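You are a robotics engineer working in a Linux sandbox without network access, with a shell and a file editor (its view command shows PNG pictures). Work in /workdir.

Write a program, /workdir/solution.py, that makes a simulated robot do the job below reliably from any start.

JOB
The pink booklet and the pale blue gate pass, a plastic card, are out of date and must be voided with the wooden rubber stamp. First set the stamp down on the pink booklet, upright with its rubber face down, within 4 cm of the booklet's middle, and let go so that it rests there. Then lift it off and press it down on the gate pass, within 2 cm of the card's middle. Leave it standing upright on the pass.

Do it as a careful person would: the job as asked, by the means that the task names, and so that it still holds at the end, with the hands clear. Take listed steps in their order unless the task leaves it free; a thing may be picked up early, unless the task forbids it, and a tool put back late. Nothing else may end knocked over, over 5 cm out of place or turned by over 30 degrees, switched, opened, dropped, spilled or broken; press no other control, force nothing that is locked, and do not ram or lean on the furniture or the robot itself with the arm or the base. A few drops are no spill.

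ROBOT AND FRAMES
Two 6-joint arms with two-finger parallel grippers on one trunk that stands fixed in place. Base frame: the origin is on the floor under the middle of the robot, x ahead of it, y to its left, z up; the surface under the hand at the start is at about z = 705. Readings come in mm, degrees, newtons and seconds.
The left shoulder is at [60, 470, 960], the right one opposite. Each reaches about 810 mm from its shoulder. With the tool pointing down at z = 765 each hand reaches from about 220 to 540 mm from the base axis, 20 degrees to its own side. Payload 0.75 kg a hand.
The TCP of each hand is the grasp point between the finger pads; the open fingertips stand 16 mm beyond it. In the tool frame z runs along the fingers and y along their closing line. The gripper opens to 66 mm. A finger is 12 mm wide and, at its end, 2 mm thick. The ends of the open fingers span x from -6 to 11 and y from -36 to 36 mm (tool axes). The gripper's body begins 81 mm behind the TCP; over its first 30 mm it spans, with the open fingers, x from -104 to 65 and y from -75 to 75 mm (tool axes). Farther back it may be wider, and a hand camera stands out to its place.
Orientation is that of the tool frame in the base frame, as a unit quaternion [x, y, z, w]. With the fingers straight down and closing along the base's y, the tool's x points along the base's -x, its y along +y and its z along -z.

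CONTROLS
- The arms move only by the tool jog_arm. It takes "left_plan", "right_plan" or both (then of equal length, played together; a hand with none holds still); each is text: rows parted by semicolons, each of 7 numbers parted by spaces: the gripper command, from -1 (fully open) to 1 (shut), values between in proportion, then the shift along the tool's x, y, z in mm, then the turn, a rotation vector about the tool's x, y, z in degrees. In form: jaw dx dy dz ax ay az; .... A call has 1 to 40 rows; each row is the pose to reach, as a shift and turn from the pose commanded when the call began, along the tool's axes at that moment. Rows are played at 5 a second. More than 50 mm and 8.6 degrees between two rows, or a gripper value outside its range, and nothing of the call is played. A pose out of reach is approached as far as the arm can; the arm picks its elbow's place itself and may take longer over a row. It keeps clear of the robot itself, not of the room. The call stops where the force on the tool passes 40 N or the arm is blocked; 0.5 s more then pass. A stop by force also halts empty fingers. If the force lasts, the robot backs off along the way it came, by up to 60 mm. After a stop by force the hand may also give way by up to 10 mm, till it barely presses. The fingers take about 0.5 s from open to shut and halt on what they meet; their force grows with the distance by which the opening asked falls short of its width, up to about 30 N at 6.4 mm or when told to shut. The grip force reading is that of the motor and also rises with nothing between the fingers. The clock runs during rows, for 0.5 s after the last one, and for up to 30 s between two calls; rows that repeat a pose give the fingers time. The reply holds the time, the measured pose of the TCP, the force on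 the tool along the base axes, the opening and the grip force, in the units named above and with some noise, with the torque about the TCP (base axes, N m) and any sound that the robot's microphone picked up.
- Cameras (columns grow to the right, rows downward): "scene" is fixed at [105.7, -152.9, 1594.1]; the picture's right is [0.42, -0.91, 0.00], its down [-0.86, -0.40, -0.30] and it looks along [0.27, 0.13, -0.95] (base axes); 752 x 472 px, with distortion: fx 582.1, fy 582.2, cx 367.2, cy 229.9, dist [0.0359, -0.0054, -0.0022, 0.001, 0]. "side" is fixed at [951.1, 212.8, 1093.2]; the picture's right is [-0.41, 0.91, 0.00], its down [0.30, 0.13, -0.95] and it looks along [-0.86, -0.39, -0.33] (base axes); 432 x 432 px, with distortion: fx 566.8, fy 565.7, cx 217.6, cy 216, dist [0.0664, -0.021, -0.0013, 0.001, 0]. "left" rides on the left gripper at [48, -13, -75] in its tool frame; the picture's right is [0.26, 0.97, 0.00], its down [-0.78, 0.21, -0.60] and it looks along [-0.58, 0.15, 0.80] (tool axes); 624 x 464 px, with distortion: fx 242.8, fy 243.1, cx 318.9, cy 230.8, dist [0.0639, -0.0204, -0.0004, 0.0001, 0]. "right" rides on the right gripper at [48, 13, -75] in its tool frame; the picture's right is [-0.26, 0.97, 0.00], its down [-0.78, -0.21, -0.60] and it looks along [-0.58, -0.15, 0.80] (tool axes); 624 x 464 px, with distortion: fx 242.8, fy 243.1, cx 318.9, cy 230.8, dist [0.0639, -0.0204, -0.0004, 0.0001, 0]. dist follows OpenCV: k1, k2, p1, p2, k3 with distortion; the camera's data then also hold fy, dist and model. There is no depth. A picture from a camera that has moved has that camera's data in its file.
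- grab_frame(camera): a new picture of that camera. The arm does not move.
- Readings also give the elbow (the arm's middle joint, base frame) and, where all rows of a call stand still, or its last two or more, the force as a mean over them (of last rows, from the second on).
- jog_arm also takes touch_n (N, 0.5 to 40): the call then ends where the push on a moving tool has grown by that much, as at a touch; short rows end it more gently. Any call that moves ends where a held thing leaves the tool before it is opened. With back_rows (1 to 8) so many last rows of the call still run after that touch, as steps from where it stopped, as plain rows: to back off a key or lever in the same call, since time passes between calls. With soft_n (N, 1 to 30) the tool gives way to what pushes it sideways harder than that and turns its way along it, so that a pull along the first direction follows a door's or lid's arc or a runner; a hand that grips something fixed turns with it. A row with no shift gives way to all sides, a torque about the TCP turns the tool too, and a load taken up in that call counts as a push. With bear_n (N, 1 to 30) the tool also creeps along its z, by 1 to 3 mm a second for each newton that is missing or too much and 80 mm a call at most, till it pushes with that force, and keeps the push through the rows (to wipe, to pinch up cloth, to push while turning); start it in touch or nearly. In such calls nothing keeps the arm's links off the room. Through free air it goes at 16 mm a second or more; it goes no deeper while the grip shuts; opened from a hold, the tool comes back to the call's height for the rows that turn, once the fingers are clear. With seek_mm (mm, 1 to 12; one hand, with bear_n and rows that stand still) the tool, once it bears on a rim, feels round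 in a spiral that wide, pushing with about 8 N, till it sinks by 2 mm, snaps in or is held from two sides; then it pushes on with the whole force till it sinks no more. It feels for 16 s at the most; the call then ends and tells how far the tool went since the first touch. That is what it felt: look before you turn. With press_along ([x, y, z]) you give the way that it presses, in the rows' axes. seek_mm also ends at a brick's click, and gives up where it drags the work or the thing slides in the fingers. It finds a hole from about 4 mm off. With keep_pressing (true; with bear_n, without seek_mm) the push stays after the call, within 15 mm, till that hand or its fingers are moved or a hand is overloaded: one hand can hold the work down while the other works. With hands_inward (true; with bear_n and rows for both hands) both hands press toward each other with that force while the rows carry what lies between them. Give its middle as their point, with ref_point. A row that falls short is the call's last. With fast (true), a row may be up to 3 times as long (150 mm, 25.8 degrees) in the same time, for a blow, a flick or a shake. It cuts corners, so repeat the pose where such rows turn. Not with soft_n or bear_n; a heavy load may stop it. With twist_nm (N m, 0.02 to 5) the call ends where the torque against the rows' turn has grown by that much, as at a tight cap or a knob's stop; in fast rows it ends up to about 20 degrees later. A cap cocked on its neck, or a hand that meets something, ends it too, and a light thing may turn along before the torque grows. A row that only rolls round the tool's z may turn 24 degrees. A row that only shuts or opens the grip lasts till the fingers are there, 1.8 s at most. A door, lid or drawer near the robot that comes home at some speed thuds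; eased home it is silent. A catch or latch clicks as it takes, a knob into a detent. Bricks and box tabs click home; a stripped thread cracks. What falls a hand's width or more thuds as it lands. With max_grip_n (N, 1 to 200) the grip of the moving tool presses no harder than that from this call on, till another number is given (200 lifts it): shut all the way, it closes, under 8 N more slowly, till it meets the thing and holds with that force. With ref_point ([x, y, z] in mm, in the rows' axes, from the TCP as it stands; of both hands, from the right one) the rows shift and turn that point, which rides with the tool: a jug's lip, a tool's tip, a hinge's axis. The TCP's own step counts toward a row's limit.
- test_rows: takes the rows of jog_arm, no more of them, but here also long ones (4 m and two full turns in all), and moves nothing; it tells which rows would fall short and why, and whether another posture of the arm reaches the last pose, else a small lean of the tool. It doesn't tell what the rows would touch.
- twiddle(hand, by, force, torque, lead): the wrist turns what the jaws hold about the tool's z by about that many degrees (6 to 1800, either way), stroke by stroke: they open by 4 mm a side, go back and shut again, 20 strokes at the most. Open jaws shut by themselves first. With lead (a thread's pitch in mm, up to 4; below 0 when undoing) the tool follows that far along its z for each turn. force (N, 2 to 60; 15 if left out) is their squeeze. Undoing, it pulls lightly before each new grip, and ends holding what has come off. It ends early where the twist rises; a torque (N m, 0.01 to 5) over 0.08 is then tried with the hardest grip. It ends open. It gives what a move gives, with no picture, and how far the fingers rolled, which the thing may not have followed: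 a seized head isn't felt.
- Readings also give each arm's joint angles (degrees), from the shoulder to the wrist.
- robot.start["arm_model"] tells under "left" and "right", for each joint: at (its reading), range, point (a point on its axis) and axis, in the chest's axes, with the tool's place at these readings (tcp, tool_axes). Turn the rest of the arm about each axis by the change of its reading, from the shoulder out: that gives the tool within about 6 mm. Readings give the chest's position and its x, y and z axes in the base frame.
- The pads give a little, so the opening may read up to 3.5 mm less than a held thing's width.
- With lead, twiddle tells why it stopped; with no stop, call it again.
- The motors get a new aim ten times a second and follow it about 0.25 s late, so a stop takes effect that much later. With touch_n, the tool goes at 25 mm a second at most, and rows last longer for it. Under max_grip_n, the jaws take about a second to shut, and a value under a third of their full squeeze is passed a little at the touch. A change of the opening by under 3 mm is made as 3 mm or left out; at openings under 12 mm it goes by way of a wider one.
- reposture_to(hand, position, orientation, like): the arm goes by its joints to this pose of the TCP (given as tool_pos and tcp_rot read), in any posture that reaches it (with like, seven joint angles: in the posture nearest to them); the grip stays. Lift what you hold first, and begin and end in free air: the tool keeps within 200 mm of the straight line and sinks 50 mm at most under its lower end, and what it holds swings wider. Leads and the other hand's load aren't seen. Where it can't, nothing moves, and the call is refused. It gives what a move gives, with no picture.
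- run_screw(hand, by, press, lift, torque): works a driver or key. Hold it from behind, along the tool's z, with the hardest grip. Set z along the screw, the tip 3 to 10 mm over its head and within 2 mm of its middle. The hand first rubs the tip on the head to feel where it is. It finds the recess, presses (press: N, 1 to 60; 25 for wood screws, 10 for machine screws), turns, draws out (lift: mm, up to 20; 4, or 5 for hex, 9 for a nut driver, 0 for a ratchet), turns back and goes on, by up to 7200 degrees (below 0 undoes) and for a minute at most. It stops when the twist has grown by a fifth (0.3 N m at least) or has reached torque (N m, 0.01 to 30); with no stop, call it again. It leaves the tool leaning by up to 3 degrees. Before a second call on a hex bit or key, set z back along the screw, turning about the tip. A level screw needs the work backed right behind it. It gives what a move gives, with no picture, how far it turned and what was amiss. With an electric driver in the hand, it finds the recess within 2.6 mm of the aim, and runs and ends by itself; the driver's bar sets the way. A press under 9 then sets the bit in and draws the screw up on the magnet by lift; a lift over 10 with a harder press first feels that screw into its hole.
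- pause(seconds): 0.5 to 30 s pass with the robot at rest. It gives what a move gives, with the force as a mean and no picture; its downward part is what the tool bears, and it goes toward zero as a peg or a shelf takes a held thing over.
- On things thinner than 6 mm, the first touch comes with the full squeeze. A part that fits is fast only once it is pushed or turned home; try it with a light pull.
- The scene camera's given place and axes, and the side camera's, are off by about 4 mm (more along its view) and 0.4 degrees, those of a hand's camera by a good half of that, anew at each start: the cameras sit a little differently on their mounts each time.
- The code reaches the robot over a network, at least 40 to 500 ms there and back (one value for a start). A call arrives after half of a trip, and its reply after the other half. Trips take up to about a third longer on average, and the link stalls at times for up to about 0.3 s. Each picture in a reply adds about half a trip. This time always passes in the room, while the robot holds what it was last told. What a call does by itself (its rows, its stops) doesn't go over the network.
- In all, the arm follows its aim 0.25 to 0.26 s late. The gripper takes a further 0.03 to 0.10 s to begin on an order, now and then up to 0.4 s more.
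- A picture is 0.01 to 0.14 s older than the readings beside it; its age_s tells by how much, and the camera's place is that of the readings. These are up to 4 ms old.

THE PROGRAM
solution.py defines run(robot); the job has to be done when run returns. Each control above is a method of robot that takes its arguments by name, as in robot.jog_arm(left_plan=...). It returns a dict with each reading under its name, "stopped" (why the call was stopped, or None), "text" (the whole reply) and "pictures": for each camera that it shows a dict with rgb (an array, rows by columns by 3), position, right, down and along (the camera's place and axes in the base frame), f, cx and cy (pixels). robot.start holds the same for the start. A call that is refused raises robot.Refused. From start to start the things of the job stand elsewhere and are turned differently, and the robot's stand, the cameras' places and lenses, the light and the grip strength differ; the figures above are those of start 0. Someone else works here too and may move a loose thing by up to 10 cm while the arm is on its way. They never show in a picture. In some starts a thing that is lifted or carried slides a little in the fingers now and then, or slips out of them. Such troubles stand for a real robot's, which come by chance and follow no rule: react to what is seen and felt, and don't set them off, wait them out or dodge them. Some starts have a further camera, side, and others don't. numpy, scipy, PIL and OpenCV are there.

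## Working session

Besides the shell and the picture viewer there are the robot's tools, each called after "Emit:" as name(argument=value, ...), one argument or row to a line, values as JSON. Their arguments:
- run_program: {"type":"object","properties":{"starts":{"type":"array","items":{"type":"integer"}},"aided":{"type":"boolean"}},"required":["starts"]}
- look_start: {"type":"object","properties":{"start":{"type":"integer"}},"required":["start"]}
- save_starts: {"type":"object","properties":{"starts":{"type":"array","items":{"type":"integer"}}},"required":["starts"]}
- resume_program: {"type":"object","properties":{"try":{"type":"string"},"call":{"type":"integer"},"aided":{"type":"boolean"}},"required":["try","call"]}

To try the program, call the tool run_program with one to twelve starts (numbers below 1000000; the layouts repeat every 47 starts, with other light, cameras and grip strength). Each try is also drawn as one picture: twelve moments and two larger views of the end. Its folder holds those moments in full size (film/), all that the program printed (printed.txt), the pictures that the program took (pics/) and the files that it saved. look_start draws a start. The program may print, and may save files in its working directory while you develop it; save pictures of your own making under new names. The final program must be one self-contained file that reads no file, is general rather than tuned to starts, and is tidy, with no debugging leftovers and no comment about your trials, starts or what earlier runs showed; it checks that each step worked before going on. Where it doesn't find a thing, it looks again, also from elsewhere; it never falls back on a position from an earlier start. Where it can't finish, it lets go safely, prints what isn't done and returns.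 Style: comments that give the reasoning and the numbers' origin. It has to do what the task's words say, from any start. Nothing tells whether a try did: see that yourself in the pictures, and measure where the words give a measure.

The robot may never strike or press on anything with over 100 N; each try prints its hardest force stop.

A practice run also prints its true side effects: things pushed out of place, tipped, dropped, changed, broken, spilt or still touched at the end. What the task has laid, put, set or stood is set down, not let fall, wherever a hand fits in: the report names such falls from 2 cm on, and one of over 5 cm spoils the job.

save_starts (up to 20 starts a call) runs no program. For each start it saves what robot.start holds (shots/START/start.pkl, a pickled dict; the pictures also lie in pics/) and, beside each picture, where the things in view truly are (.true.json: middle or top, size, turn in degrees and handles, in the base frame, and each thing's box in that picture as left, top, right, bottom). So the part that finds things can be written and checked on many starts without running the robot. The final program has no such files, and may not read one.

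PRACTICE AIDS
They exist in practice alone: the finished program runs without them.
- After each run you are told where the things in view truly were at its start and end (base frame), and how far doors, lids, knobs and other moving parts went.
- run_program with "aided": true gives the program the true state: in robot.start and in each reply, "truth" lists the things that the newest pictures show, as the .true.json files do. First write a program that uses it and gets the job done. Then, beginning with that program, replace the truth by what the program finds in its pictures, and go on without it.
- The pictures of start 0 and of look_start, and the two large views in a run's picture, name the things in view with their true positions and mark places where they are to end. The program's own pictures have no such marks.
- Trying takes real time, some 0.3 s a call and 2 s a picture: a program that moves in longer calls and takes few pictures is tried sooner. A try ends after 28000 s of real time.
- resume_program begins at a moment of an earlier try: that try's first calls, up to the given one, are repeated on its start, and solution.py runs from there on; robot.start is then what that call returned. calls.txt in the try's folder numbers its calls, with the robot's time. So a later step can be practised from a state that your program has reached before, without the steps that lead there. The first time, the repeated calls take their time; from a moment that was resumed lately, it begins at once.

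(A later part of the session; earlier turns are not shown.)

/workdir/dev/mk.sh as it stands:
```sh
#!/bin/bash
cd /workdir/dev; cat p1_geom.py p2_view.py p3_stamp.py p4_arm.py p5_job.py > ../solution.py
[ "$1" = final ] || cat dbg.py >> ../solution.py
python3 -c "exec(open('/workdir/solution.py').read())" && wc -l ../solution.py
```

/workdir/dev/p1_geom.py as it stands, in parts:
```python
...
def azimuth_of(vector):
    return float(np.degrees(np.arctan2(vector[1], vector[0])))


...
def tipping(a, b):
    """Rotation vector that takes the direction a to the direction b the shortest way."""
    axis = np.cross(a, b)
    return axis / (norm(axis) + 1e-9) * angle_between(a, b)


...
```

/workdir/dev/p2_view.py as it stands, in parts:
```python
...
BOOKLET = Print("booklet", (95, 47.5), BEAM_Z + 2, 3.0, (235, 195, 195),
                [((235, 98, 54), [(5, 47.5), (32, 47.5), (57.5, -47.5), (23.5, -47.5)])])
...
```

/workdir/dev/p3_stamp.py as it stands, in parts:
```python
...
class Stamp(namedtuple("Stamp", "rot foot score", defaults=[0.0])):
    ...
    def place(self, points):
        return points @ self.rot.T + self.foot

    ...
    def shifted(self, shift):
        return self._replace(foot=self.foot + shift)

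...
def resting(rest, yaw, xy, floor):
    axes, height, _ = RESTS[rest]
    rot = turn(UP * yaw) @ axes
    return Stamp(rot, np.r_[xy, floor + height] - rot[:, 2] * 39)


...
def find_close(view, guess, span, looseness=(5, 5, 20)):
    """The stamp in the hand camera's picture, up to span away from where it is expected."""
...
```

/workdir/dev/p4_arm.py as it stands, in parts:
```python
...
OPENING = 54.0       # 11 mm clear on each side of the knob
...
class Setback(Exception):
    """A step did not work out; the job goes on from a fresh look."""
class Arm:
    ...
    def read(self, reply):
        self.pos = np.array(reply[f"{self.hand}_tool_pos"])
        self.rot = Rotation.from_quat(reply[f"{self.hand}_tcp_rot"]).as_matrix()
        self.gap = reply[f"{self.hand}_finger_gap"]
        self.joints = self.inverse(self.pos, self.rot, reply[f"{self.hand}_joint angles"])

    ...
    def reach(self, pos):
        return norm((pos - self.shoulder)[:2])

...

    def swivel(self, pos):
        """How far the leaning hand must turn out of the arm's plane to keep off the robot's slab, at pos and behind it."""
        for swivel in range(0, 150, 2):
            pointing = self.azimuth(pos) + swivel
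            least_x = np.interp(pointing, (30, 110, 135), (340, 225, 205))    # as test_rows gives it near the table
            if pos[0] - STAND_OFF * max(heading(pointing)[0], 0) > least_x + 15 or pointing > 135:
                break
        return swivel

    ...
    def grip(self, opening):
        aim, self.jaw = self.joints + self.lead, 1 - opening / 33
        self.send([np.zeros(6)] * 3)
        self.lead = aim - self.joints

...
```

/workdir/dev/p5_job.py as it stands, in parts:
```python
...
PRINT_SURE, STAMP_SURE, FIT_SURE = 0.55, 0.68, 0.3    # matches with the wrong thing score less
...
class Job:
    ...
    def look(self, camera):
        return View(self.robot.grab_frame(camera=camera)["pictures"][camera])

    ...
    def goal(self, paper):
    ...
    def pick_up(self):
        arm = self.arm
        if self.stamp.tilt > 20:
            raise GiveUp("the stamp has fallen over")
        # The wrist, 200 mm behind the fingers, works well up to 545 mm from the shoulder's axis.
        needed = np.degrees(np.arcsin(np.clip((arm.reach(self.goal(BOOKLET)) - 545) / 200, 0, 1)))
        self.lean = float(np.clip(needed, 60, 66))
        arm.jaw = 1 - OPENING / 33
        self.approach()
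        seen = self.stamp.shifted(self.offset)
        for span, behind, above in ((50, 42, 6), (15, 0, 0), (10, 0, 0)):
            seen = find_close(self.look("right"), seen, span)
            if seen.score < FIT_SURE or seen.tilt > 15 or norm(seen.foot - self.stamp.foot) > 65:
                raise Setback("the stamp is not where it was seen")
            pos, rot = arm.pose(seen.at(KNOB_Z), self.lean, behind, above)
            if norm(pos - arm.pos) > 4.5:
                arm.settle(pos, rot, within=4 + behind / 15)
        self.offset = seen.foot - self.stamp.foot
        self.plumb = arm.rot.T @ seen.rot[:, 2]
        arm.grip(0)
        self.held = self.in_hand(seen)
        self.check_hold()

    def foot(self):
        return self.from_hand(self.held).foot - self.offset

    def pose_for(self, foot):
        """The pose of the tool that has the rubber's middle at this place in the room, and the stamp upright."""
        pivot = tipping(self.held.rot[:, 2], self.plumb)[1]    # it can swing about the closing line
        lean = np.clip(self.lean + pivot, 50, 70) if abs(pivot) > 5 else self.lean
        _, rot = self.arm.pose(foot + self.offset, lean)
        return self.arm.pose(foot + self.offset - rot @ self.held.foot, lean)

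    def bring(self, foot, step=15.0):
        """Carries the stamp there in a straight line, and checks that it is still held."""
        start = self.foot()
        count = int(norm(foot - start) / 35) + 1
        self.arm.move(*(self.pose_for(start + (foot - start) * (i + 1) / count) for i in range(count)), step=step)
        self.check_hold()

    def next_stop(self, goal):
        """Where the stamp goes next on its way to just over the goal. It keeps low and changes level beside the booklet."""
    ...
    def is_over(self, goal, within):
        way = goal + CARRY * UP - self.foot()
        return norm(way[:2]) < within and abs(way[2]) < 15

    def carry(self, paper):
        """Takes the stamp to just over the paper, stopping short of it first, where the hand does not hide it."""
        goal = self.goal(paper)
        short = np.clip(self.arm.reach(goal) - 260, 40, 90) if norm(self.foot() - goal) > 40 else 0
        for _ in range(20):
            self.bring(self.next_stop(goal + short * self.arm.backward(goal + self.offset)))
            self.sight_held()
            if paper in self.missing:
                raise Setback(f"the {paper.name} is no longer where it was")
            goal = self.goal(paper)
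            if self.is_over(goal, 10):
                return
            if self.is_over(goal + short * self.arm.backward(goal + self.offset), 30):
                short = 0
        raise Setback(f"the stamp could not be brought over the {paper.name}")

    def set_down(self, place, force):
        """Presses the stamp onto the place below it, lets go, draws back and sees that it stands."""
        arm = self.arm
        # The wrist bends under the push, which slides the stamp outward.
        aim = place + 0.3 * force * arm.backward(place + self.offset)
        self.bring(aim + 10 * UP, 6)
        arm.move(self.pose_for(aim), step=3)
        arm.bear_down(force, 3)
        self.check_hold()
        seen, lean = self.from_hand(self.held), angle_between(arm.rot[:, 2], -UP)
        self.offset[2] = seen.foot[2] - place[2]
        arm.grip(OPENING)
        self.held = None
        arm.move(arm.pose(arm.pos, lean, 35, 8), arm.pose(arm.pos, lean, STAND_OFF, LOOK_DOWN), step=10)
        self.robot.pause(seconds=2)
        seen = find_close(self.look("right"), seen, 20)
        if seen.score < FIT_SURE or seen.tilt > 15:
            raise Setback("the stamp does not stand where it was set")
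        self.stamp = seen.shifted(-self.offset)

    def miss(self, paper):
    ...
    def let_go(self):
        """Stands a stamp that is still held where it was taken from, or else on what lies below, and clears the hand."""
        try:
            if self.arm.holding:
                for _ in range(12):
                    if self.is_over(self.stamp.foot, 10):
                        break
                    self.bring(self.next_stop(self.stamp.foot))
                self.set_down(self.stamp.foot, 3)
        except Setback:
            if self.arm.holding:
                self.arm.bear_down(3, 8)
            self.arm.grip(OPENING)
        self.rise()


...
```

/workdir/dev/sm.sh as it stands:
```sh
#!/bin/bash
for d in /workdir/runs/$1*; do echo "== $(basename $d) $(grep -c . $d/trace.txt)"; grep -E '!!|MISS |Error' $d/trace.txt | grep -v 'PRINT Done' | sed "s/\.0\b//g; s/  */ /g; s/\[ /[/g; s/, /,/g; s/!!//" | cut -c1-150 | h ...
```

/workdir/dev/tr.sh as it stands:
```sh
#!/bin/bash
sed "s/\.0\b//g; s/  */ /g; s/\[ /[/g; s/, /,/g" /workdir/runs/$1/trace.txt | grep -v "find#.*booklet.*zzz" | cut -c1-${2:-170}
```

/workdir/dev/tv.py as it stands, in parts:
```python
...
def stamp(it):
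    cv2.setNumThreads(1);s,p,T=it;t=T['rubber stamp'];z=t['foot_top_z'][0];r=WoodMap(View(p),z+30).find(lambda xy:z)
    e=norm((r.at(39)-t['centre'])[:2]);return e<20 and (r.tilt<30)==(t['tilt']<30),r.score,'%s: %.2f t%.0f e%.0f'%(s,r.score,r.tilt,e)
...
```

```bash
cd /workdir; dev/sm.sh 015 20; dev/tr.sh 015_start108 150 | sed -n 14,125p | grep -v "find#\|^ jog.*27\.[0-9]0 3[0-9] j.*\] $" | cut -c1-120
```

```text
== 015_start103 107
MISS booklet 21.37 true [-8 18 1] tilt 0;MISS gate pass 3.62 true [-1 -4 0] tilt 0;
== 015_start107 109
MISS booklet 19.80 true [-7 16 1] tilt 0;MISS gate pass 2.31 true [-2 -2 0] tilt 0;
== 015_start108 169
 HOLD [4 -1 3] piv [0 10 -1] gap 29.60; HOLD [15 -1 0] piv [0 19 -1] gap 23.20; HOLD [15 0 -1] piv [0 20 0] gap 23.20; HOLD [15 -1 0] piv [0 19 -1] gap 23.00; HOLD [15 -1 0] piv [0 19 -1] gap 22.80; HOLD [15 -1 0] piv [0 19 0] gap 22.80; HOLD [15 -1 -1] piv [0 16 0] gap 22.60;PRINT Trying again: the stamp does not stand where it was set.;MISS booklet 24.15 true [-13 17 1] tilt 0; MOVED B [390,90,756] [382,90,756] -138.00 -139.00 0; jog t98 [364 116 838] F [1 1 0] g 0.00 23 j [1 -8 -1] stopped in row 3 (right hand): the held thing left the tool; the commanded pose is now the meas;PRINT Trying again: the right arm was stopped: stopped in row 3 (right hand): the held thing left the tool; the commanded pose is now the measured one;MISS gate pass 2.41 true [2 -1 0] tilt 0;
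== 015_start74 103
MISS booklet 26.66 true [-9 19 1] tilt 0;MISS gate pass 2.03 true [1 0 0] tilt 0;
 jog t21 [302 -158 754] F [-4 -4 -10] g 54.00 0 j [-45 -56 4] 
 jog t22 [302 -160 757] F [5 6 -14] g 54.00 0 j [-45 -57 3] 
 close#4 0.52 tilt 4 d [5 -2 0] err [-17 11 -6] inhand [-4 -8 0] T [326,-170,744] 0
 jog t23 [308 -160 761] F [7 3 -14] g 54.00 0 j [-42 -57 3] 
 jog t25 [308 -160 761] F [4 3 -9] g 28.40 33 j [-42 -57 3] 
 close#5 0.52 tilt 4 d [0 0 0] err [-16 11 -5] inhand [0 -1 1] T [326,-170,744] 0
CARRY offset [-21 12 -6]
 jog t26 [306 -162 780] F [4 4 -16] g 29.60 0 j [-46 -54 6] 
 close#6 0.47 tilt 6 d [0 -1 -5] err [-13 13 -2] inhand [4 -1 3] T [323,-169,756] 16
 !!HOLD [4 -1 3] piv [0 10 -1] gap 29.60
 see#7 0.77 d [-3 -2 0] err [2 -3 2]
 jog t30 [318 -76 784] F [-5 -8 8] g 23.20 33 j [-29 -60 5] 
 close#8 0.44 tilt 25 d [-2 -6 -9] err [-18 11 -7] inhand [15 -1 0] T [339,-83,758] 29
 !!HOLD [15 -1 0] piv [0 19 -1] gap 23.20
 see#9 0.81 d [6 -3 0] err [3 -5 -2]
 jog t32 [315 -78 838] F [6 7 -13] g 23.20 34 j [-31 -53 10] 
 close#10 0.54 tilt 25 d [0 0 0] err [-16 11 -8] inhand [15 0 -1] T [333,-84,813] 28
 !!HOLD [15 0 -1] piv [0 20 0] gap 23.20
 see#11 0.81 d [0 0 0] err [3 -5 -3]
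 jog t35 [310 11 839] F [-6 -10 6] g 23.00 33 j [-29 -43 15] 
 close#12 0.53 tilt 24 d [0 0 0] err [-16 8 -9] inhand [15 -1 0] T [327,7,815] 28
 !!HOLD [15 -1 0] piv [0 19 -1] gap 23.00
 see#13 0.77 d [-3 4 0] err [3 -3 -4]
 jog t38 [349 91 839] F [-6 -14 6] g 22.80 32 j [0 -29 -1] 
 close#14 0.54 tilt 25 d [0 0 0] err [-16 12 -7] inhand [15 -1 0] T [367,83,812] 28
 !!HOLD [15 -1 0] piv [0 19 -1] gap 22.80
 see#15 0.75 d [0 -4 0] err [3 -5 -2]
SET_DOWN offset [-21 15 -6]
 jog t40 [349 94 832] F [-6 -12 10] g 22.80 32 j [0 -30 0] 
 close#16 0.54 tilt 25 d [0 0 0] err [-15 12 -7] inhand [15 -1 0] T [367,86,806] 28
 !!HOLD [15 -1 0] piv [0 19 0] gap 22.80
 jog t42 [350 98 832] F [-3 -10 13] g 22.60 33 j [0 -32 0] 
 jogB t45 [350 98 832] F [-3 -7 9] g 22.60 33 j [0 -32 0] 
 jog t46 [350 98 832] F [8 11 -2] g 22.60 33 j [0 -31 0] 
 close#17 0.54 tilt 23 d [0 0 0] err [-16 13 -7] inhand [15 -1 -1] T [368,89,805] 26
 !!HOLD [15 -1 -1] piv [0 16 0] gap 22.60
 jog t48 [348 95 827] F [4 6 -1] g 53.60 0 j [0 -31 0] 
 jog t51 [311 27 877] F [6 12 -10] g 53.60 0 j [-1 -36 0] 
 pau t53 [311 26 876] F [5 10 -11] g 53.60 0 j [-1 -36 0] 
 close#18 0.49 tilt 23 d [7 22 -11] err [-24 12 -11] inhand [32 -1 116] T [380,103,796] 0
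!!PRINT Trying again: the stamp does not stand where it was set.
 jog t54 [311 26 876] F [4 9 -10] g 53.60 0 j [-1 -36 0] 
SURVEY offset [-21 15 5]
 jog t56 [310 26 902] F [5 9 -10] g 53.60 0 j [-1 -31 0] 
 rep t58 [439 -435 911] F [12 3 -9] g 53.60 0 j [0 -15 0] 
 findS#19 0.77 tilt 0 [382 99 796] err [2 -4 0]
PICK_UP offset [-21 15 5]
 rep t61 [327 43 934] F [-7 -13 1] g 53.60 0 j [1 -6 -2] 
 jog t63 [325 45 862] F [0 1 7] g 53.60 0 j [0 -16 0] 
 close#21 0.66 tilt 3 d [0 -2 -14] err [-18 9 -9] inhand [5 -2 93] T [380,103,796] 0
 jog t65 [340 74 806] F [-6 -11 7] g 53.60 0 j [0 -19 0] 
 jog t66 [341 73 807] F [6 13 -10] g 53.60 0 j [0 -20 0] 
 jog t67 [343 75 815] F [-2 -2 -9] g 53.60 0 j [0 -19 0] 
 close#22 0.65 tilt 4 d [0 3 0] err [-18 12 -9] inhand [-16 1 41] T [380,103,796] 0
 jog t69 [363 114 805] F [-8 -16 5] g 53.60 0 j [0 -13 0] 
 close#23 0.60 tilt 5 d [5 0 2] err [-13 12 -7] inhand [-6 -3 -1] T [380,103,796] 0
 jog t70 [366 115 808] F [-1 -1 -8] g 53.60 0 j [2 -12 -1] 
 close#24 0.58 tilt 5 d [0 0 1] err [-13 11 -7] inhand [-2 -1 -2] T [380,104,797] 0
CARRY offset [-15 12 -7]
 close#25 0.59 tilt 5 d [0 0 0] err [-13 11 -8] inhand [-2 -1 -1] T [379,103,817] 1
 see#26 0.71 d [-3 -4 0] err [1 -7 -1]
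SET_DOWN offset [-13 15 -7]
 close#27 0.58 tilt 5 d [0 0 0] err [-13 11 -7] inhand [-2 -1 -1] T [376,106,803] 1
 close#28 0.57 tilt 5 d [0 0 0] err [-14 11 -7] inhand [-2 -1 -2] T [377,107,796] 0
 jog t83 [362 117 807] F [4 7 -3] g 54.20 0 j [1 -12 -1] 
 jog t86 [327 51 863] F [8 14 -9] g 54.20 0 j [-1 -18 0] 
 pau t88 [326 50 863] F [7 13 -9] g 54.20 0 j [-1 -18 0] 
 close#29 0.66 tilt 4 d [-4 -2 -3] err [-18 9 -10] inhand [12 1 90] T [377,107,796] 0
 see#30 0.78 d [6 6 0] err [3 -4 0]
MISS booklet 24.15 true [-13 17 1] tilt 0
PRINT The stamp stands 24 mm from the middle of the booklet.
PICK_UP offset [-13 15 -7]
 close#31 0.67 tilt 3 d [-8 -3 -3] err [-18 8 -10] inhand [12 1 90] T [377,107,796] 0
 jog t91 [341 78 821] F [-5 -12 7] g 54.20 0 j [0 -19 0] 
 close#32 0.65 tilt 4 d [0 3 1] err [-18 11 -9] inhand [-11 2 44] T [377,107,796] 0
 jog t93 [358 117 806] F [-7 -15 6] g 54.20 0 j [-1 -12 1] 
 close#33 0.61 tilt 4 d [4 0 2] err [-13 11 -7] inhand [-6 -5 0] T [377,107,796] 0
 jog t94 [363 118 814] F [0 -2 -9] g 54.20 0 j [1 -11 -1] 
 jog t96 [365 118 815] F [-1 -2 -3] g 28.40 32 j [2 -11 -2] 
 close#34 0.56 tilt 5 d [2 -1 0] err [-13 11 -8] inhand [4 -1 1] T [379,106,797] 1
CARRY offset [-15 10 -7]
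 !!MOVED B [390,90,756] [382,90,756] -138.00 -139.00 0
 jog t98 [364 116 838] F [1 1 0] g 0.00 23 j [1 -8 -1] stopped in row 3 (right hand): the held thing left the tool; the 
!!PRINT Trying again: the right arm was stopped: stopped in row 3 (right hand): the held thing left the tool; the comman
 jog t99 [364 116 838] F [2 2 -1] g 53.80 0 j [1 -8 -2] 
SURVEY offset [-15 10 -7]
 jog t101 [362 118 906] F [-1 0 -9] g 53.80 0 j [1 -1 -1] 
 rep t103 [438 -436 910] F [13 3 -5] g 53.80 0 j [-1 -15 0] 
 findS#35 0.77 tilt 0 [376 106 796] err [2 -4 0]
PICK_UP offset [-15 10 -7]
 rep t106 [326 46 923] F [-6 -13 3] g 53.80 0 j [1 -7 -2] 
 jog t107 [325 46 848] F [2 3 6] g 53.80 0 j [0 -18 0] 
 close#37 0.68 tilt 3 d [-7 2 -3] err [-20 8 -10] inhand [-6 7 87] T [374,110,796] 0
 jog t110 [334 78 803] F [-6 -12 7] g 53.80 0 j [0 -19 0] 
 jog t111 [334 79 806] F [1 0 -9] g 53.80 0 j [1 -19 -1] 
 jog t112 [334 79 811] F [7 15 -10] g 53.80 0 j [0 -19 0] 
 close#38 0.67 tilt 4 d [1 3 1] err [-19 11 -9] inhand [-22 1 41] T [374,110,796] 0
 jog t114 [354 119 803] F [-7 -16 6] g 53.80 0 j [0 -12 0] 
```

```bash
cd /workdir/dev; python3 - <<'EOF'
s=open('p4_arm.py').read()
s=s.replace('''    def swivel(self, pos):''','''    def least_lean(self, pos):
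        """The wrist, 200 mm behind the fingers, works well up to 545 mm from the shoulder's axis."""
        return float(np.degrees(np.arcsin(np.clip((self.reach(pos) - 545) / 200, 0, 1))))

    def swivel(self, pos):''')
open('p4_arm.py','w').write(s)
s=open('p5_job.py').read()
s=s.replace('''        # The wrist, 200 mm behind the fingers, works well up to 545 mm from the shoulder's axis.
        needed = np.degrees(np.arcsin(np.clip((arm.reach(self.goal(BOOKLET)) - 545) / 200, 0, 1)))
        self.lean = float(np.clip(needed, 60, 66))
''','''        self.lean = float(np.clip(arm.least_lean(self.goal(BOOKLET)), 60, 66))
''')
s=s.replace('''    def pose_for(self, foot):
        """The pose of the tool that has the rubber's middle at this place in the room, and the stamp upright."""
        pivot = tipping(self.held.rot[:, 2], self.plumb)[1]    # it can swing about the closing line
        lean = np.clip(self.lean + pivot, 50, 70) if abs(pivot) > 5 else self.lean
''','''    def lean_for(self, foot):
        """The stamp can swing about the closing line: the lean that makes up for it there, and the tilt that is left."""
        pivot = tipping(self.held.rot[:, 2], self.plumb)[1]
        wanted = self.lean - pivot * (abs(pivot) > 4)    # less is within the error of the measure
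        lean = np.clip(wanted, np.clip(self.arm.least_lean(foot), 35, self.lean), 74)    # beyond, the hand meets the table
        return lean, abs(wanted - lean)

    def pose_for(self, foot):
        """The pose of the tool that has the rubber's middle at this place in the room, and the stamp upright."""
        lean, _ = self.lean_for(foot)
''')
s=s.replace('''            goal = self.goal(paper)
            if self.is_over(goal, 10):
                return
''','''            goal = self.goal(paper)
            if paper is BOOKLET and self.lean_for(goal)[1] > 10:
                self.put_back()
                raise Setback("the stamp had slid too far in the fingers")
            if self.is_over(goal, 10):
                return
''')
s=s.replace('''        self.offset[2] = seen.foot[2] - place[2]
        arm.grip(OPENING)''','''        arm.grip(OPENING)''')
s=s.replace('''        seen = find_close(self.look("right"), seen, 20)
        if seen.score < FIT_SURE or seen.tilt > 15:
            raise Setback("the stamp does not stand where it was set")
        self.stamp = seen.shifted(-self.offset)
''','''        upright = resting("upright", azimuth_of(seen.rot[:, 0]), seen.foot[:2], place[2] + self.offset[2])
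        seen = find_close(self.look("right"), upright, 25)
        if seen.score < FIT_SURE or seen.tilt > 15:
            raise Setback("the stamp does not stand where it was set")
        self.offset[2] = seen.foot[2] - place[2]
        self.stamp = seen.shifted(-self.offset)

    def put_back(self):
        """Stands the stamp where it was taken from."""
        for _ in range(12):
            if self.is_over(self.stamp.foot, 10):
                return self.set_down(self.stamp.foot, 3)
            self.bring(self.next_stop(self.stamp.foot))
        raise Setback("the stamp could not be put back")
''')
s=s.replace('''                for _ in range(12):
                    if self.is_over(self.stamp.foot, 10):
                        break
                    self.bring(self.next_stop(self.stamp.foot))
                self.set_down(self.stamp.foot, 3)
''','''                self.put_back()
''')
open('p5_job.py','w').write(s)
EOF
./mk.sh
```

```text
973 ../solution.py
```

Emit:
run_program(
  starts=[108,109,110,111,112,113,114,115],
  aided=true,
)

```text
start 108: the program ran to its end; ended at 92 s after 80 calls; force stops 0; side effects: none; picture: runs/016_start108/film.png
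truly, at the start (base frame, mm): rubber stamp middle [326.0, -170.0, 744.0], turned -90.0 degrees; pink booklet middle [388.0, 84.0, 756.0], turned -138.0 degrees; expired gate pass middle [279.0, -63.0, 706.0], turned -136.0 degrees; sketch book middle [418.0, 262.0, 883.0], turned -91.0 degrees; rural architecture book middle [424.0, 290.0, 860.0], turned -91.0 degrees; stove catalogue middle [428.0, 303.0, 858.0], turned -91.0 degrees; bin bag roll middle [282.0, 198.0, 738.0], turned -93.0 degrees; ironwork catalogue middle [431.0, 314.0, 855.0], turned -91.0 degrees; magazine file middle [418.0, 303.0, 862.0], turned -91.0 degrees; roof light catalogue middle [433.0, 326.0, 853.0], turned -91.0 degrees; stair catalogue middle [426.0, 338.0, 860.0], turned -91.0 degrees; casement catalogue middle [431.0, 346.0, 858.0], turned -91.0 degrees; drafting machine beam middle [588.0, 108.0, 740.0], slid to 0.0 (shut -420.0, open 20.0); filled bin bag middle [615.0, -165.0, 781.0]; drafting tape middle [530.0, -415.0, 714.0], turned -90.0 degrees; bin bag roll tail middle [245.0, 302.0, 710.0], its own corners [[206.0, 367.0, 705.0], [199.0, 247.0, 710.0], [284.0, 242.0, 708.0], [290.0, 362.0, 705.0]], 96% lying open
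truly, at the end (base frame, mm): rubber stamp middle [275.0, -62.0, 745.0], turned -68.0 degrees; pink booklet middle [389.0, 84.0, 756.0], turned -138.0 degrees; expired gate pass middle [279.0, -63.0, 706.0], turned -136.0 degrees; stair catalogue middle [426.0, 338.0, 860.0], turned -91.0 degrees; casement catalogue middle [431.0, 346.0, 858.0], turned -91.0 degrees; roof light catalogue middle [433.0, 326.0, 853.0], turned -91.0 degrees; sketch book middle [418.0, 262.0, 883.0], turned -91.0 degrees; ironwork catalogue middle [431.0, 314.0, 855.0], turned -91.0 degrees; stove catalogue middle [428.0, 303.0, 858.0], turned -91.0 degrees; rural architecture book middle [424.0, 290.0, 860.0], turned -91.0 degrees; filled bin bag middle [615.0, -165.0, 781.0]; magazine file middle [418.0, 303.0, 862.0], turned -91.0 degrees; bin bag roll middle [282.0, 198.0, 738.0], turned -93.0 degrees; drafting tape middle [530.0, -415.0, 714.0], turned -90.0 degrees; drafting machine beam middle [588.0, 108.0, 740.0], slid to 0.0 (shut -420.0, open 20.0)
truly, parts that move: drafting machine beam slides from -420 (shut) to 20 (open) mm: 0 at the start, 0 to 0 on the way, 0 at the end; calculator clear key slides from 0 (shut) to 3 (open) mm: -0 at the start, -0 to -0 on the way, -0 at the end; calculator one key slides from 0 (shut) to 3 (open) mm: -0 at the start, -0 to -0 on the way, -0 at the end; calculator four key slides from 0 (shut) to 3 (open) mm: -0 at the start, -0 to -0 on the way, -0 at the end; calculator zero key slides from 0 (shut) to 3 (open) mm: -0 at the start, -0 to -0 on the way, -0 at the end; calculator two key slides from 0 (shut) to 3 (open) mm: -0 at the start, -0 to -0 on the way, -0 at the end; calculator seven key slides from 0 (shut) to 3 (open) mm: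 -0 at the start, -0 to -0 on the way, -0 at the end; calculator five key slides from 0 (shut) to 3 (open) mm: -0 at the start, -0 to -0 on the way, -0 at the end
The stamp stands 22 mm from the middle of the booklet.
The stamp stands 3 mm from the middle of the gate pass.

start 109: the program ran to its end; ended at 93 s after 81 calls; force stops 0; side effects: none; picture: runs/016_start109/film.png
truly, at the start (base frame, mm): rubber stamp middle [346.0, -19.0, 744.0], turned -90.0 degrees; pink booklet middle [488.0, 84.0, 756.0], turned -138.0 degrees; expired gate pass middle [407.0, -183.0, 706.0], turned 20.0 degrees; sketch book middle [518.0, 263.0, 883.0], turned -91.0 degrees; bin bag roll middle [382.0, 198.0, 738.0], turned -93.0 degrees; rural architecture book middle [524.0, 290.0, 860.0], turned -91.0 degrees; stove catalogue middle [528.0, 303.0, 858.0], turned -91.0 degrees; ironwork catalogue middle [531.0, 314.0, 855.0], turned -91.0 degrees; stair catalogue middle [526.0, 338.0, 860.0], turned -91.0 degrees; roof light catalogue middle [533.0, 326.0, 853.0], turned -91.0 degrees; magazine file middle [518.0, 303.0, 862.0], turned -91.0 degrees; bin bag roll tail middle [345.0, 302.0, 710.0], its own corners [[305.0, 367.0, 705.0], [299.0, 247.0, 710.0], [384.0, 242.0, 708.0], [390.0, 362.0, 705.0]], 96% lying open; filled bin bag middle [715.0, -165.0, 781.0]; drafting tape middle [630.0, -415.0, 714.0], turned -90.0 degrees; drafting machine beam middle [688.0, 109.0, 740.0], slid to 0.0 (shut -420.0, open 20.0)
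truly, at the end (base frame, mm): rubber stamp middle [406.0, -184.0, 745.0], turned -113.0 degrees; pink booklet middle [487.0, 84.0, 756.0], turned -138.0 degrees; expired gate pass middle [407.0, -183.0, 706.0], turned 20.0 degrees; stair catalogue middle [526.0, 338.0, 860.0], turned -91.0 degrees; sketch book middle [518.0, 263.0, 883.0], turned -91.0 degrees; roof light catalogue middle [533.0, 326.0, 853.0], turned -91.0 degrees; ironwork catalogue middle [531.0, 314.0, 855.0], turned -91.0 degrees; stove catalogue middle [528.0, 303.0, 858.0], turned -91.0 degrees; rural architecture book middle [524.0, 290.0, 860.0], turned -91.0 degrees; drafting tape middle [630.0, -415.0, 714.0], turned -90.0 degrees; filled bin bag middle [715.0, -165.0, 781.0]; magazine file middle [518.0, 303.0, 862.0], turned -91.0 degrees; eraser middle [610.0, -485.0, 711.0], turned -20.0 degrees
truly, parts that move: drafting machine beam slides from -420 (shut) to 20 (open) mm: 0 at the start, 0 to 0.6 on the way, 0.6 at the end
The stamp stands 22 mm from the middle of the booklet.
The stamp stands 1 mm from the middle of the gate pass.

start 110: the program ran to its end; ended at 91 s after 80 calls; force stops 0; side effects: none; picture: runs/016_start110/film.png
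truly, at the start (base frame, mm): rubber stamp middle [312.0, -141.0, 744.0], turned -90.0 degrees; pink booklet middle [438.0, 84.0, 756.0], turned -138.0 degrees; expired gate pass middle [455.0, -77.0, 706.0], turned -84.0 degrees; sketch book middle [468.0, 263.0, 883.0], turned -91.0 degrees; rural architecture book middle [474.0, 290.0, 860.0], turned -91.0 degrees; bin bag roll middle [332.0, 198.0, 738.0], turned -93.0 degrees; ironwork catalogue middle [481.0, 314.0, 855.0], turned -91.0 degrees; roof light catalogue middle [483.0, 326.0, 853.0], turned -91.0 degrees; stair catalogue middle [476.0, 338.0, 860.0], turned -91.0 degrees; magazine file middle [468.0, 303.0, 862.0], turned -91.0 degrees; casement catalogue middle [481.0, 346.0, 858.0], turned -91.0 degrees; filled bin bag middle [665.0, -165.0, 781.0]; drafting tape middle [580.0, -415.0, 714.0], turned -90.0 degrees; bin bag roll tail middle [295.0, 302.0, 710.0], its own corners [[255.0, 367.0, 705.0], [249.0, 247.0, 710.0], [334.0, 242.0, 708.0], [340.0, 362.0, 705.0]], 96% lying open; drafting machine beam middle [638.0, 109.0, 740.0], slid to 0.0 (shut -420.0, open 20.0); clutch pencil middle [590.0, -570.0, 710.0], turned 2.0 degrees
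truly, at the end (base frame, mm): rubber stamp middle [458.0, -73.0, 745.0], turned -119.0 degrees; pink booklet middle [439.0, 86.0, 756.0], turned -138.0 degrees; expired gate pass middle [455.0, -77.0, 706.0], turned -84.0 degrees; filled bin bag middle [665.0, -165.0, 781.0]; stair catalogue middle [476.0, 338.0, 860.0], turned -91.0 degrees; casement catalogue middle [481.0, 346.0, 858.0], turned -91.0 degrees; sketch book middle [468.0, 263.0, 883.0], turned -91.0 degrees; roof light catalogue middle [483.0, 326.0, 853.0], turned -91.0 degrees; ironwork catalogue middle [481.0, 314.0, 855.0], turned -91.0 degrees; rural architecture book middle [474.0, 290.0, 860.0], turned -91.0 degrees; drafting machine beam middle [638.0, 109.0, 740.0], slid to -0.0 (shut -420.0, open 20.0); bin bag roll middle [332.0, 198.0, 738.0], turned -93.0 degrees; magazine file middle [468.0, 303.0, 862.0], turned -91.0 degrees; folded drafting arm protractor head middle [482.0, 615.0, 766.0], turned to -0.0 degrees (shut -45.0, open 45.0); drawing lamp upper arm middle [783.0, -9.0, 1080.0], turned to -0.0 degrees (shut -5.0, open 35.0)
truly, parts that move: drafting machine beam slides from -420 (shut) to 20 (open) mm: 0 at the start, -0.1 to 0 on the way, -0 at the end; folded drafting arm protractor head turns from -45 (shut) to 45 (open) degrees: -0 at the start, -0 to -0 on the way, -0 at the end; calculator clear key slides from 0 (shut) to 3 (open) mm: -0 at the start, -0 to -0 on the way, -0 at the end; calculator one key slides from 0 (shut) to 3 (open) mm: -0 at the start, -0 to -0 on the way, -0 at the end; calculator zero key slides from 0 (shut) to 3 (open) mm: -0 at the start, -0 to -0 on the way, -0 at the end; calculator two key slides from 0 (shut) to 3 (open) mm: -0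 at the start, -0 to -0 on the way, -0 at the end; drawing lamp upper arm turns from -5 (shut) to 35 (open) degrees: -0 at the start, -0 to -0 on the way, -0 at the end
The stamp stands 19 mm from the middle of the booklet.
The stamp stands 5 mm from the middle of the gate pass.

start 111: the program ran to its end; ended at 97 s after 84 calls; force stops 0; side effects: none; picture: runs/016_start111/film.png
truly, at the start (base frame, mm): rubber stamp middle [351.0, -282.0, 744.0], turned -90.0 degrees; pink booklet middle [488.0, 34.0, 756.0], turned -138.0 degrees; expired gate pass middle [455.0, -225.0, 706.0], turned -179.0 degrees; sketch book middle [518.0, 212.0, 883.0], turned -91.0 degrees; bin bag roll middle [382.0, 148.0, 738.0], turned -93.0 degrees; drafting tape middle [630.0, -465.0, 714.0], turned -90.0 degrees; rural architecture book middle [524.0, 240.0, 860.0], turned -91.0 degrees; eraser middle [610.0, -535.0, 711.0], turned -20.0 degrees; filled bin bag middle [715.0, -215.0, 781.0]; roof light catalogue middle [533.0, 276.0, 853.0], turned -91.0 degrees; stair catalogue middle [526.0, 288.0, 860.0], turned -91.0 degrees; magazine file middle [518.0, 253.0, 862.0], turned -91.0 degrees; bin bag roll tail middle [345.0, 252.0, 710.0], its own corners [[305.0, 317.0, 705.0], [299.0, 197.0, 710.0], [384.0, 192.0, 708.0], [390.0, 312.0, 705.0]], 96% lying open; clutch pencil middle [640.0, -620.0, 710.0], turned 2.0 degrees
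truly, at the end (base frame, mm): rubber stamp middle [451.0, -229.0, 745.0], turned -117.0 degrees; pink booklet middle [488.0, 35.0, 756.0], turned -138.0 degrees; expired gate pass middle [455.0, -225.0, 706.0], turned -179.0 degrees; filled bin bag middle [715.0, -215.0, 781.0]; drafting tape middle [630.0, -465.0, 714.0], turned -90.0 degrees; stair catalogue middle [526.0, 288.0, 860.0], turned -91.0 degrees; roof light catalogue middle [533.0, 276.0, 853.0], turned -91.0 degrees; sketch book middle [518.0, 212.0, 883.0], turned -91.0 degrees; eraser middle [610.0, -535.0, 711.0], turned -20.0 degrees; rural architecture book middle [524.0, 240.0, 860.0], turned -91.0 degrees; magazine file middle [518.0, 253.0, 862.0], turned -91.0 degrees; folded drafting arm protractor head middle [532.0, 565.0, 766.0], turned to -0.0 degrees (shut -45.0, open 45.0)
truly, parts that move: folded drafting arm protractor head turns from -45 (shut) to 45 (open) degrees: -0 at the start, -0 to -0 on the way, -0 at the end; calculator four key slides from 0 (shut) to 3 (open) mm: -0 at the start, -0 to -0 on the way, -0 at the end; calculator eight key slides from 0 (shut) to 3 (open) mm: -0 at the start, -0 to -0 on the way, -0 at the end; drafting machine beam slides from -420 (shut) to 20 (open) mm: 0 at the start, -0.1 to 0 on the way, -0.1 at the end; drawing lamp upper arm turns from -5 (shut) to 35 (open) degrees: -0 at the start, -0 to -0 on the way, -0 at the end
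The stamp stands 19 mm from the middle of the booklet.
The stamp stands 5 mm from the middle of the gate pass.

start 112: the program ran to its end; ended at 108 s after 78 calls; force stops 0; side effects: none; picture: runs/016_start112/film.png
truly, at the start (base frame, mm): rubber stamp middle [434.0, -195.0, 744.0], turned -90.0 degrees; pink booklet middle [438.0, 34.0, 756.0], turned -138.0 degrees; expired gate pass middle [438.0, -77.0, 706.0], turned 137.0 degrees; sketch book middle [468.0, 212.0, 883.0], turned -91.0 degrees; garden catalogue middle [475.0, 226.0, 868.0], turned -91.0 degrees; rural architecture book middle [474.0, 240.0, 860.0], turned -91.0 degrees; bin bag roll middle [332.0, 148.0, 738.0], turned -93.0 degrees; stair catalogue middle [476.0, 288.0, 860.0], turned -91.0 degrees; magazine file middle [468.0, 253.0, 862.0], turned -91.0 degrees; bin bag roll tail middle [295.0, 252.0, 710.0], its own corners [[255.0, 317.0, 705.0], [249.0, 197.0, 710.0], [334.0, 192.0, 708.0], [340.0, 312.0, 705.0]], 96% lying open; drafting machine beam middle [638.0, 58.0, 740.0], slid to 0.0 (shut -420.0, open 20.0); filled bin bag middle [665.0, -215.0, 781.0]
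truly, at the end (base frame, mm): rubber stamp middle [439.0, -76.0, 745.0], turned -77.0 degrees; pink booklet middle [438.0, 36.0, 756.0], turned -139.0 degrees; expired gate pass middle [438.0, -77.0, 706.0], turned 137.0 degrees; filled bin bag middle [665.0, -215.0, 781.0]; bin bag roll middle [332.0, 148.0, 738.0], turned -93.0 degrees; stair catalogue middle [476.0, 288.0, 860.0], turned -91.0 degrees; drafting machine beam middle [638.0, 58.0, 740.0], slid to -0.0 (shut -420.0, open 20.0); sketch book middle [468.0, 212.0, 883.0], turned -91.0 degrees; rural architecture book middle [474.0, 240.0, 860.0], turned -91.0 degrees; garden catalogue middle [475.0, 226.0, 868.0], turned -91.0 degrees; magazine file middle [468.0, 253.0, 862.0], turned -91.0 degrees; folded drafting arm protractor head middle [482.0, 565.0, 766.0], turned to -0.0 degrees (shut -45.0, open 45.0); drafting tape middle [580.0, -465.0, 714.0], turned -90.0 degrees; bin bag roll tail middle [295.0, 252.0, 710.0], its own corners [[255.0, 317.0, 705.0], [249.0, 197.0, 710.0], [334.0, 192.0, 708.0], [340.0, 312.0, 705.0]], 96% lying open; drawing lamp upper arm middle [783.0, -59.0, 1080.0], turned to -0.0 degrees (shut -5.0, open 35.0)
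truly, parts that move: drafting machine beam slides from -420 (shut) to 20 (open) mm: 0 at the start, -0.1 to 0 on the way, -0 at the end; folded drafting arm protractor head turns from -45 (shut) to 45 (open) degrees: -0 at the start, -0 to -0 on the way, -0 at the end; calculator plus key slides from 0 (shut) to 3 (open) mm: -0 at the start, -0 to -0 on the way, -0 at the end; drawing lamp upper arm turns from -5 (shut) to 35 (open) degrees: -0 at the start, -0 to -0 on the way, -0 at the end
The stamp stands 24 mm from the middle of the booklet.
The stamp stands 3 mm from the middle of the gate pass.

start 113: the program ran to its end; ended at 174 s after 134 calls; force stops 0; side effects: pink leaflet was pushed out of place; stamp was not pressed home; picture: runs/016_start113/film.png
truly, at the start (base frame, mm): rubber stamp middle [335.0, -205.0, 744.0], turned -90.0 degrees; pink booklet middle [438.0, 34.0, 756.0], turned -138.0 degrees; expired gate pass middle [440.0, -94.0, 706.0], turned 47.0 degrees; sketch book middle [468.0, 212.0, 883.0], turned -91.0 degrees; garden catalogue middle [475.0, 226.0, 868.0], turned -91.0 degrees; rural architecture book middle [474.0, 240.0, 860.0], turned -91.0 degrees; stove catalogue middle [478.0, 253.0, 858.0], turned -91.0 degrees; ironwork catalogue middle [481.0, 264.0, 855.0], turned -91.0 degrees; roof light catalogue middle [483.0, 276.0, 853.0], turned -91.0 degrees; stair catalogue middle [476.0, 288.0, 860.0], turned -91.0 degrees; bin bag roll middle [332.0, 148.0, 738.0], turned -93.0 degrees; magazine file middle [468.0, 253.0, 862.0], turned -91.0 degrees; casement catalogue middle [481.0, 296.0, 858.0], turned -91.0 degrees; filled bin bag middle [665.0, -215.0, 781.0]; bin bag roll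 tail middle [295.0, 252.0, 710.0], its own corners [[255.0, 317.0, 705.0], [249.0, 197.0, 710.0], [334.0, 192.0, 708.0], [340.0, 312.0, 705.0]], 96% lying open; drafting machine beam middle [638.0, 58.0, 740.0], slid to 0.0 (shut -420.0, open 20.0)
truly, at the end (base frame, mm): rubber stamp middle [423.0, -66.0, 747.0], turned -86.0 degrees; pink booklet middle [470.0, -65.0, 707.0], turned -156.0 degrees; expired gate pass middle [441.0, -93.0, 705.0], turned 46.0 degrees; sketch book middle [468.0, 212.0, 883.0], turned -91.0 degrees; bin bag roll middle [332.0, 148.0, 738.0], turned -93.0 degrees; garden catalogue middle [475.0, 226.0, 868.0], turned -91.0 degrees; drafting machine beam middle [638.0, 59.0, 740.0], slid to -0.1 (shut -420.0, open 20.0); rural architecture book middle [474.0, 240.0, 860.0], turned -91.0 degrees; stove catalogue middle [478.0, 253.0, 858.0], turned -91.0 degrees; filled bin bag middle [665.0, -215.0, 781.0]; magazine file middle [468.0, 253.0, 862.0], turned -91.0 degrees; ironwork catalogue middle [481.0, 264.0, 855.0], turned -91.0 degrees; roof light catalogue middle [483.0, 276.0, 853.0], turned -91.0 degrees; stair catalogue middle [476.0, 288.0, 860.0], turned -91.0 degrees; casement catalogue middle [481.0, 296.0, 858.0], turned -91.0 degrees; bin bag roll tail middle [295.0, 252.0, 710.0], its own corners [[255.0, 317.0, 705.0], [249.0, 197.0, 710.0], [334.0, 192.0, 708.0], [340.0, 312.0, 705.0]], 96% lying open
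truly, parts that move: drafting machine beam slides from -420 (shut) to 20 (open) mm: 0 at the start, -0.1 to 0 on the way, -0.1 at the end; folded drafting arm protractor head turns from -45 (shut) to 45 (open) degrees: -0 at the start, -0 to -0 on the way, -0 at the end; drawing lamp upper arm turns from -5 (shut) to 35 (open) degrees: -0 at the start, -0 to -0 on the way, -0 at the end; calculator clear key slides from 0 (shut) to 3 (open) mm: -0 at the start, -0 to -0 on the way, -0 at the end; calculator one key slides from 0 (shut) to 3 (open) mm: -0 at the start, -0 to -0 on the way, -0 at the end; calculator zero key slides from 0 (shut) to 3 (open) mm: -0 at the start, -0 to -0 on the way, -0 at the end; calculator four key slides from 0 (shut) to 3 (open) mm: -0 at the start, -0 to -0 on the way, -0 at the end
The stamp stands 21 mm from the middle of the booklet.
Trying again: the right arm was stopped: stopped in row 1 (right hand): the held thing left the tool; the commanded pose is now the measured one.
Trying again: the gate pass is no longer where it was.
Trying again: the gate pass is nowhere to be seen.
Trying again: the gate pass is nowhere to be seen.
Trying again: the gate pass is nowhere to be seen.
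Trying again: the gate pass is nowhere to be seen.
Trying again: the gate pass is nowhere to be seen.
Not stamped: the gate pass, as the stamp could not be set on the gate pass.

start 114: the program ran to its end; ended at 101 s after 80 calls; force stops 0; side effects: none; picture: runs/016_start114/film.png
truly, at the start (base frame, mm): rubber stamp middle [381.0, -199.0, 744.0], turned -90.0 degrees; pink booklet middle [488.0, 84.0, 756.0], turned -138.0 degrees; expired gate pass middle [407.0, -72.0, 706.0], turned 118.0 degrees; sketch book middle [518.0, 263.0, 883.0], turned -91.0 degrees; bin bag roll middle [382.0, 198.0, 738.0], turned -93.0 degrees; rural architecture book middle [524.0, 290.0, 860.0], turned -91.0 degrees; stove catalogue middle [528.0, 303.0, 858.0], turned -91.0 degrees; ironwork catalogue middle [531.0, 314.0, 855.0], turned -91.0 degrees; roof light catalogue middle [533.0, 326.0, 853.0], turned -91.0 degrees; magazine file middle [518.0, 303.0, 862.0], turned -91.0 degrees; stair catalogue middle [526.0, 338.0, 860.0], turned -91.0 degrees; casement catalogue middle [531.0, 346.0, 858.0], turned -91.0 degrees; bin bag roll tail middle [345.0, 302.0, 710.0], its own corners [[305.0, 367.0, 705.0], [299.0, 247.0, 710.0], [384.0, 242.0, 708.0], [390.0, 362.0, 705.0]], 96% lying open; drafting machine beam middle [688.0, 109.0, 740.0], slid to 0.0 (shut -420.0, open 20.0); filled bin bag middle [715.0, -165.0, 781.0]; drafting tape middle [630.0, -415.0, 714.0], turned -90.0 degrees
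truly, at the end (base frame, mm): rubber stamp middle [409.0, -68.0, 745.0], turned -87.0 degrees; pink booklet middle [489.0, 85.0, 756.0], turned -138.0 degrees; expired gate pass middle [407.0, -72.0, 706.0], turned 118.0 degrees; stair catalogue middle [526.0, 338.0, 860.0], turned -91.0 degrees; casement catalogue middle [531.0, 346.0, 858.0], turned -91.0 degrees; sketch book middle [518.0, 263.0, 883.0], turned -91.0 degrees; roof light catalogue middle [533.0, 326.0, 853.0], turned -91.0 degrees; ironwork catalogue middle [531.0, 314.0, 855.0], turned -91.0 degrees; stove catalogue middle [528.0, 303.0, 858.0], turned -91.0 degrees; bin bag roll middle [382.0, 198.0, 738.0], turned -93.0 degrees; rural architecture book middle [524.0, 290.0, 860.0], turned -91.0 degrees; filled bin bag middle [715.0, -165.0, 781.0]; magazine file middle [518.0, 303.0, 862.0], turned -91.0 degrees; drafting tape middle [630.0, -415.0, 714.0], turned -90.0 degrees; drafting machine beam middle [688.0, 109.0, 740.0], slid to -0.1 (shut -420.0, open 20.0)
truly, parts that move: drafting machine beam slides from -420 (shut) to 20 (open) mm: 0 at the start, -0.1 to 0 on the way, -0.1 at the end; calculator clear key slides from 0 (shut) to 3 (open) mm: -0 at the start, -0 to -0 on the way, -0 at the end; calculator zero key slides from 0 (shut) to 3 (open) mm: -0 at the start, -0 to -0 on the way, -0 at the end; drawing lamp upper arm turns from -5 (shut) to 35 (open) degrees: -0 at the start, -0 to -0 on the way, -0 at the end
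The stamp stands 19 mm from the middle of the booklet.
The stamp stands 3 mm from the middle of the gate pass.

start 115: the program ran to its end; ended at 86 s after 79 calls; force stops 0; side effects: none; picture: runs/016_start115/film.png
truly, at the start (base frame, mm): rubber stamp middle [359.0, -105.0, 744.0], turned -90.0 degrees; pink booklet middle [438.0, 84.0, 756.0], turned -138.0 degrees; expired gate pass middle [340.0, -10.0, 706.0], turned -5.0 degrees; sketch book middle [468.0, 263.0, 883.0], turned -91.0 degrees; rural architecture book middle [474.0, 290.0, 860.0], turned -91.0 degrees; ironwork catalogue middle [481.0, 314.0, 855.0], turned -91.0 degrees; bin bag roll middle [332.0, 198.0, 738.0], turned -93.0 degrees; magazine file middle [468.0, 303.0, 862.0], turned -91.0 degrees; roof light catalogue middle [483.0, 326.0, 853.0], turned -91.0 degrees; stair catalogue middle [476.0, 338.0, 860.0], turned -91.0 degrees; casement catalogue middle [481.0, 346.0, 858.0], turned -91.0 degrees; filled bin bag middle [665.0, -165.0, 781.0]; bin bag roll tail middle [295.0, 302.0, 710.0], its own corners [[255.0, 367.0, 705.0], [249.0, 247.0, 710.0], [334.0, 242.0, 708.0], [340.0, 362.0, 705.0]], 96% lying open; drafting machine beam middle [638.0, 109.0, 740.0], slid to 0.0 (shut -420.0, open 20.0); drafting tape middle [580.0, -415.0, 714.0], turned -90.0 degrees; eraser middle [560.0, -485.0, 711.0], turned -20.0 degrees
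truly, at the end (base frame, mm): rubber stamp middle [343.0, -3.0, 745.0], turned -81.0 degrees; pink booklet middle [441.0, 86.0, 756.0], turned -138.0 degrees; expired gate pass middle [340.0, -10.0, 706.0], turned -5.0 degrees; bin bag roll middle [332.0, 198.0, 738.0], turned -93.0 degrees; stair catalogue middle [476.0, 338.0, 860.0], turned -91.0 degrees; casement catalogue middle [481.0, 346.0, 858.0], turned -91.0 degrees; sketch book middle [468.0, 263.0, 883.0], turned -91.0 degrees; roof light catalogue middle [483.0, 326.0, 853.0], turned -91.0 degrees; ironwork catalogue middle [481.0, 314.0, 855.0], turned -91.0 degrees; stove catalogue middle [478.0, 303.0, 858.0], turned -91.0 degrees; rural architecture book middle [474.0, 290.0, 860.0], turned -91.0 degrees; magazine file middle [468.0, 303.0, 862.0], turned -91.0 degrees; filled bin bag middle [665.0, -165.0, 781.0]; drafting machine beam middle [638.0, 109.0, 740.0], slid to -0.0 (shut -420.0, open 20.0); bin bag roll tail middle [295.0, 302.0, 710.0], its own corners [[255.0, 367.0, 705.0], [249.0, 247.0, 710.0], [334.0, 242.0, 708.0], [340.0, 362.0, 705.0]], 96% lying open; folded drafting arm protractor head middle [482.0, 615.0, 766.0], turned to -0.0 degrees (shut -45.0, open 45.0)
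truly, parts that move: drafting machine beam slides from -420 (shut) to 20 (open) mm: 0 at the start, -0.1 to 0 on the way, -0 at the end; folded drafting arm protractor head turns from -45 (shut) to 45 (open) degrees: -0 at the start, -0 to -0 on the way, -0 at the end; calculator clear key slides from 0 (shut) to 3 (open) mm: -0 at the start, -0 to -0 on the way, -0 at the end; calculator one key slides from 0 (shut) to 3 (open) mm: -0 at the start, -0 to -0 on the way, -0 at the end; calculator zero key slides from 0 (shut) to 3 (open) mm: -0 at the start, -0 to -0 on the way, -0 at the end; calculator four key slides from 0 (shut) to 3 (open) mm: -0 at the start, -0 to -0 on the way, -0 at the end; drawing lamp upper arm turns from -5 (shut) to 35 (open) degrees: -0 at the start, -0 to -0 on the way, -0 at the end
The stamp stands 15 mm from the middle of the booklet.
The stamp stands 8 mm from the middle of the gate pass.
```

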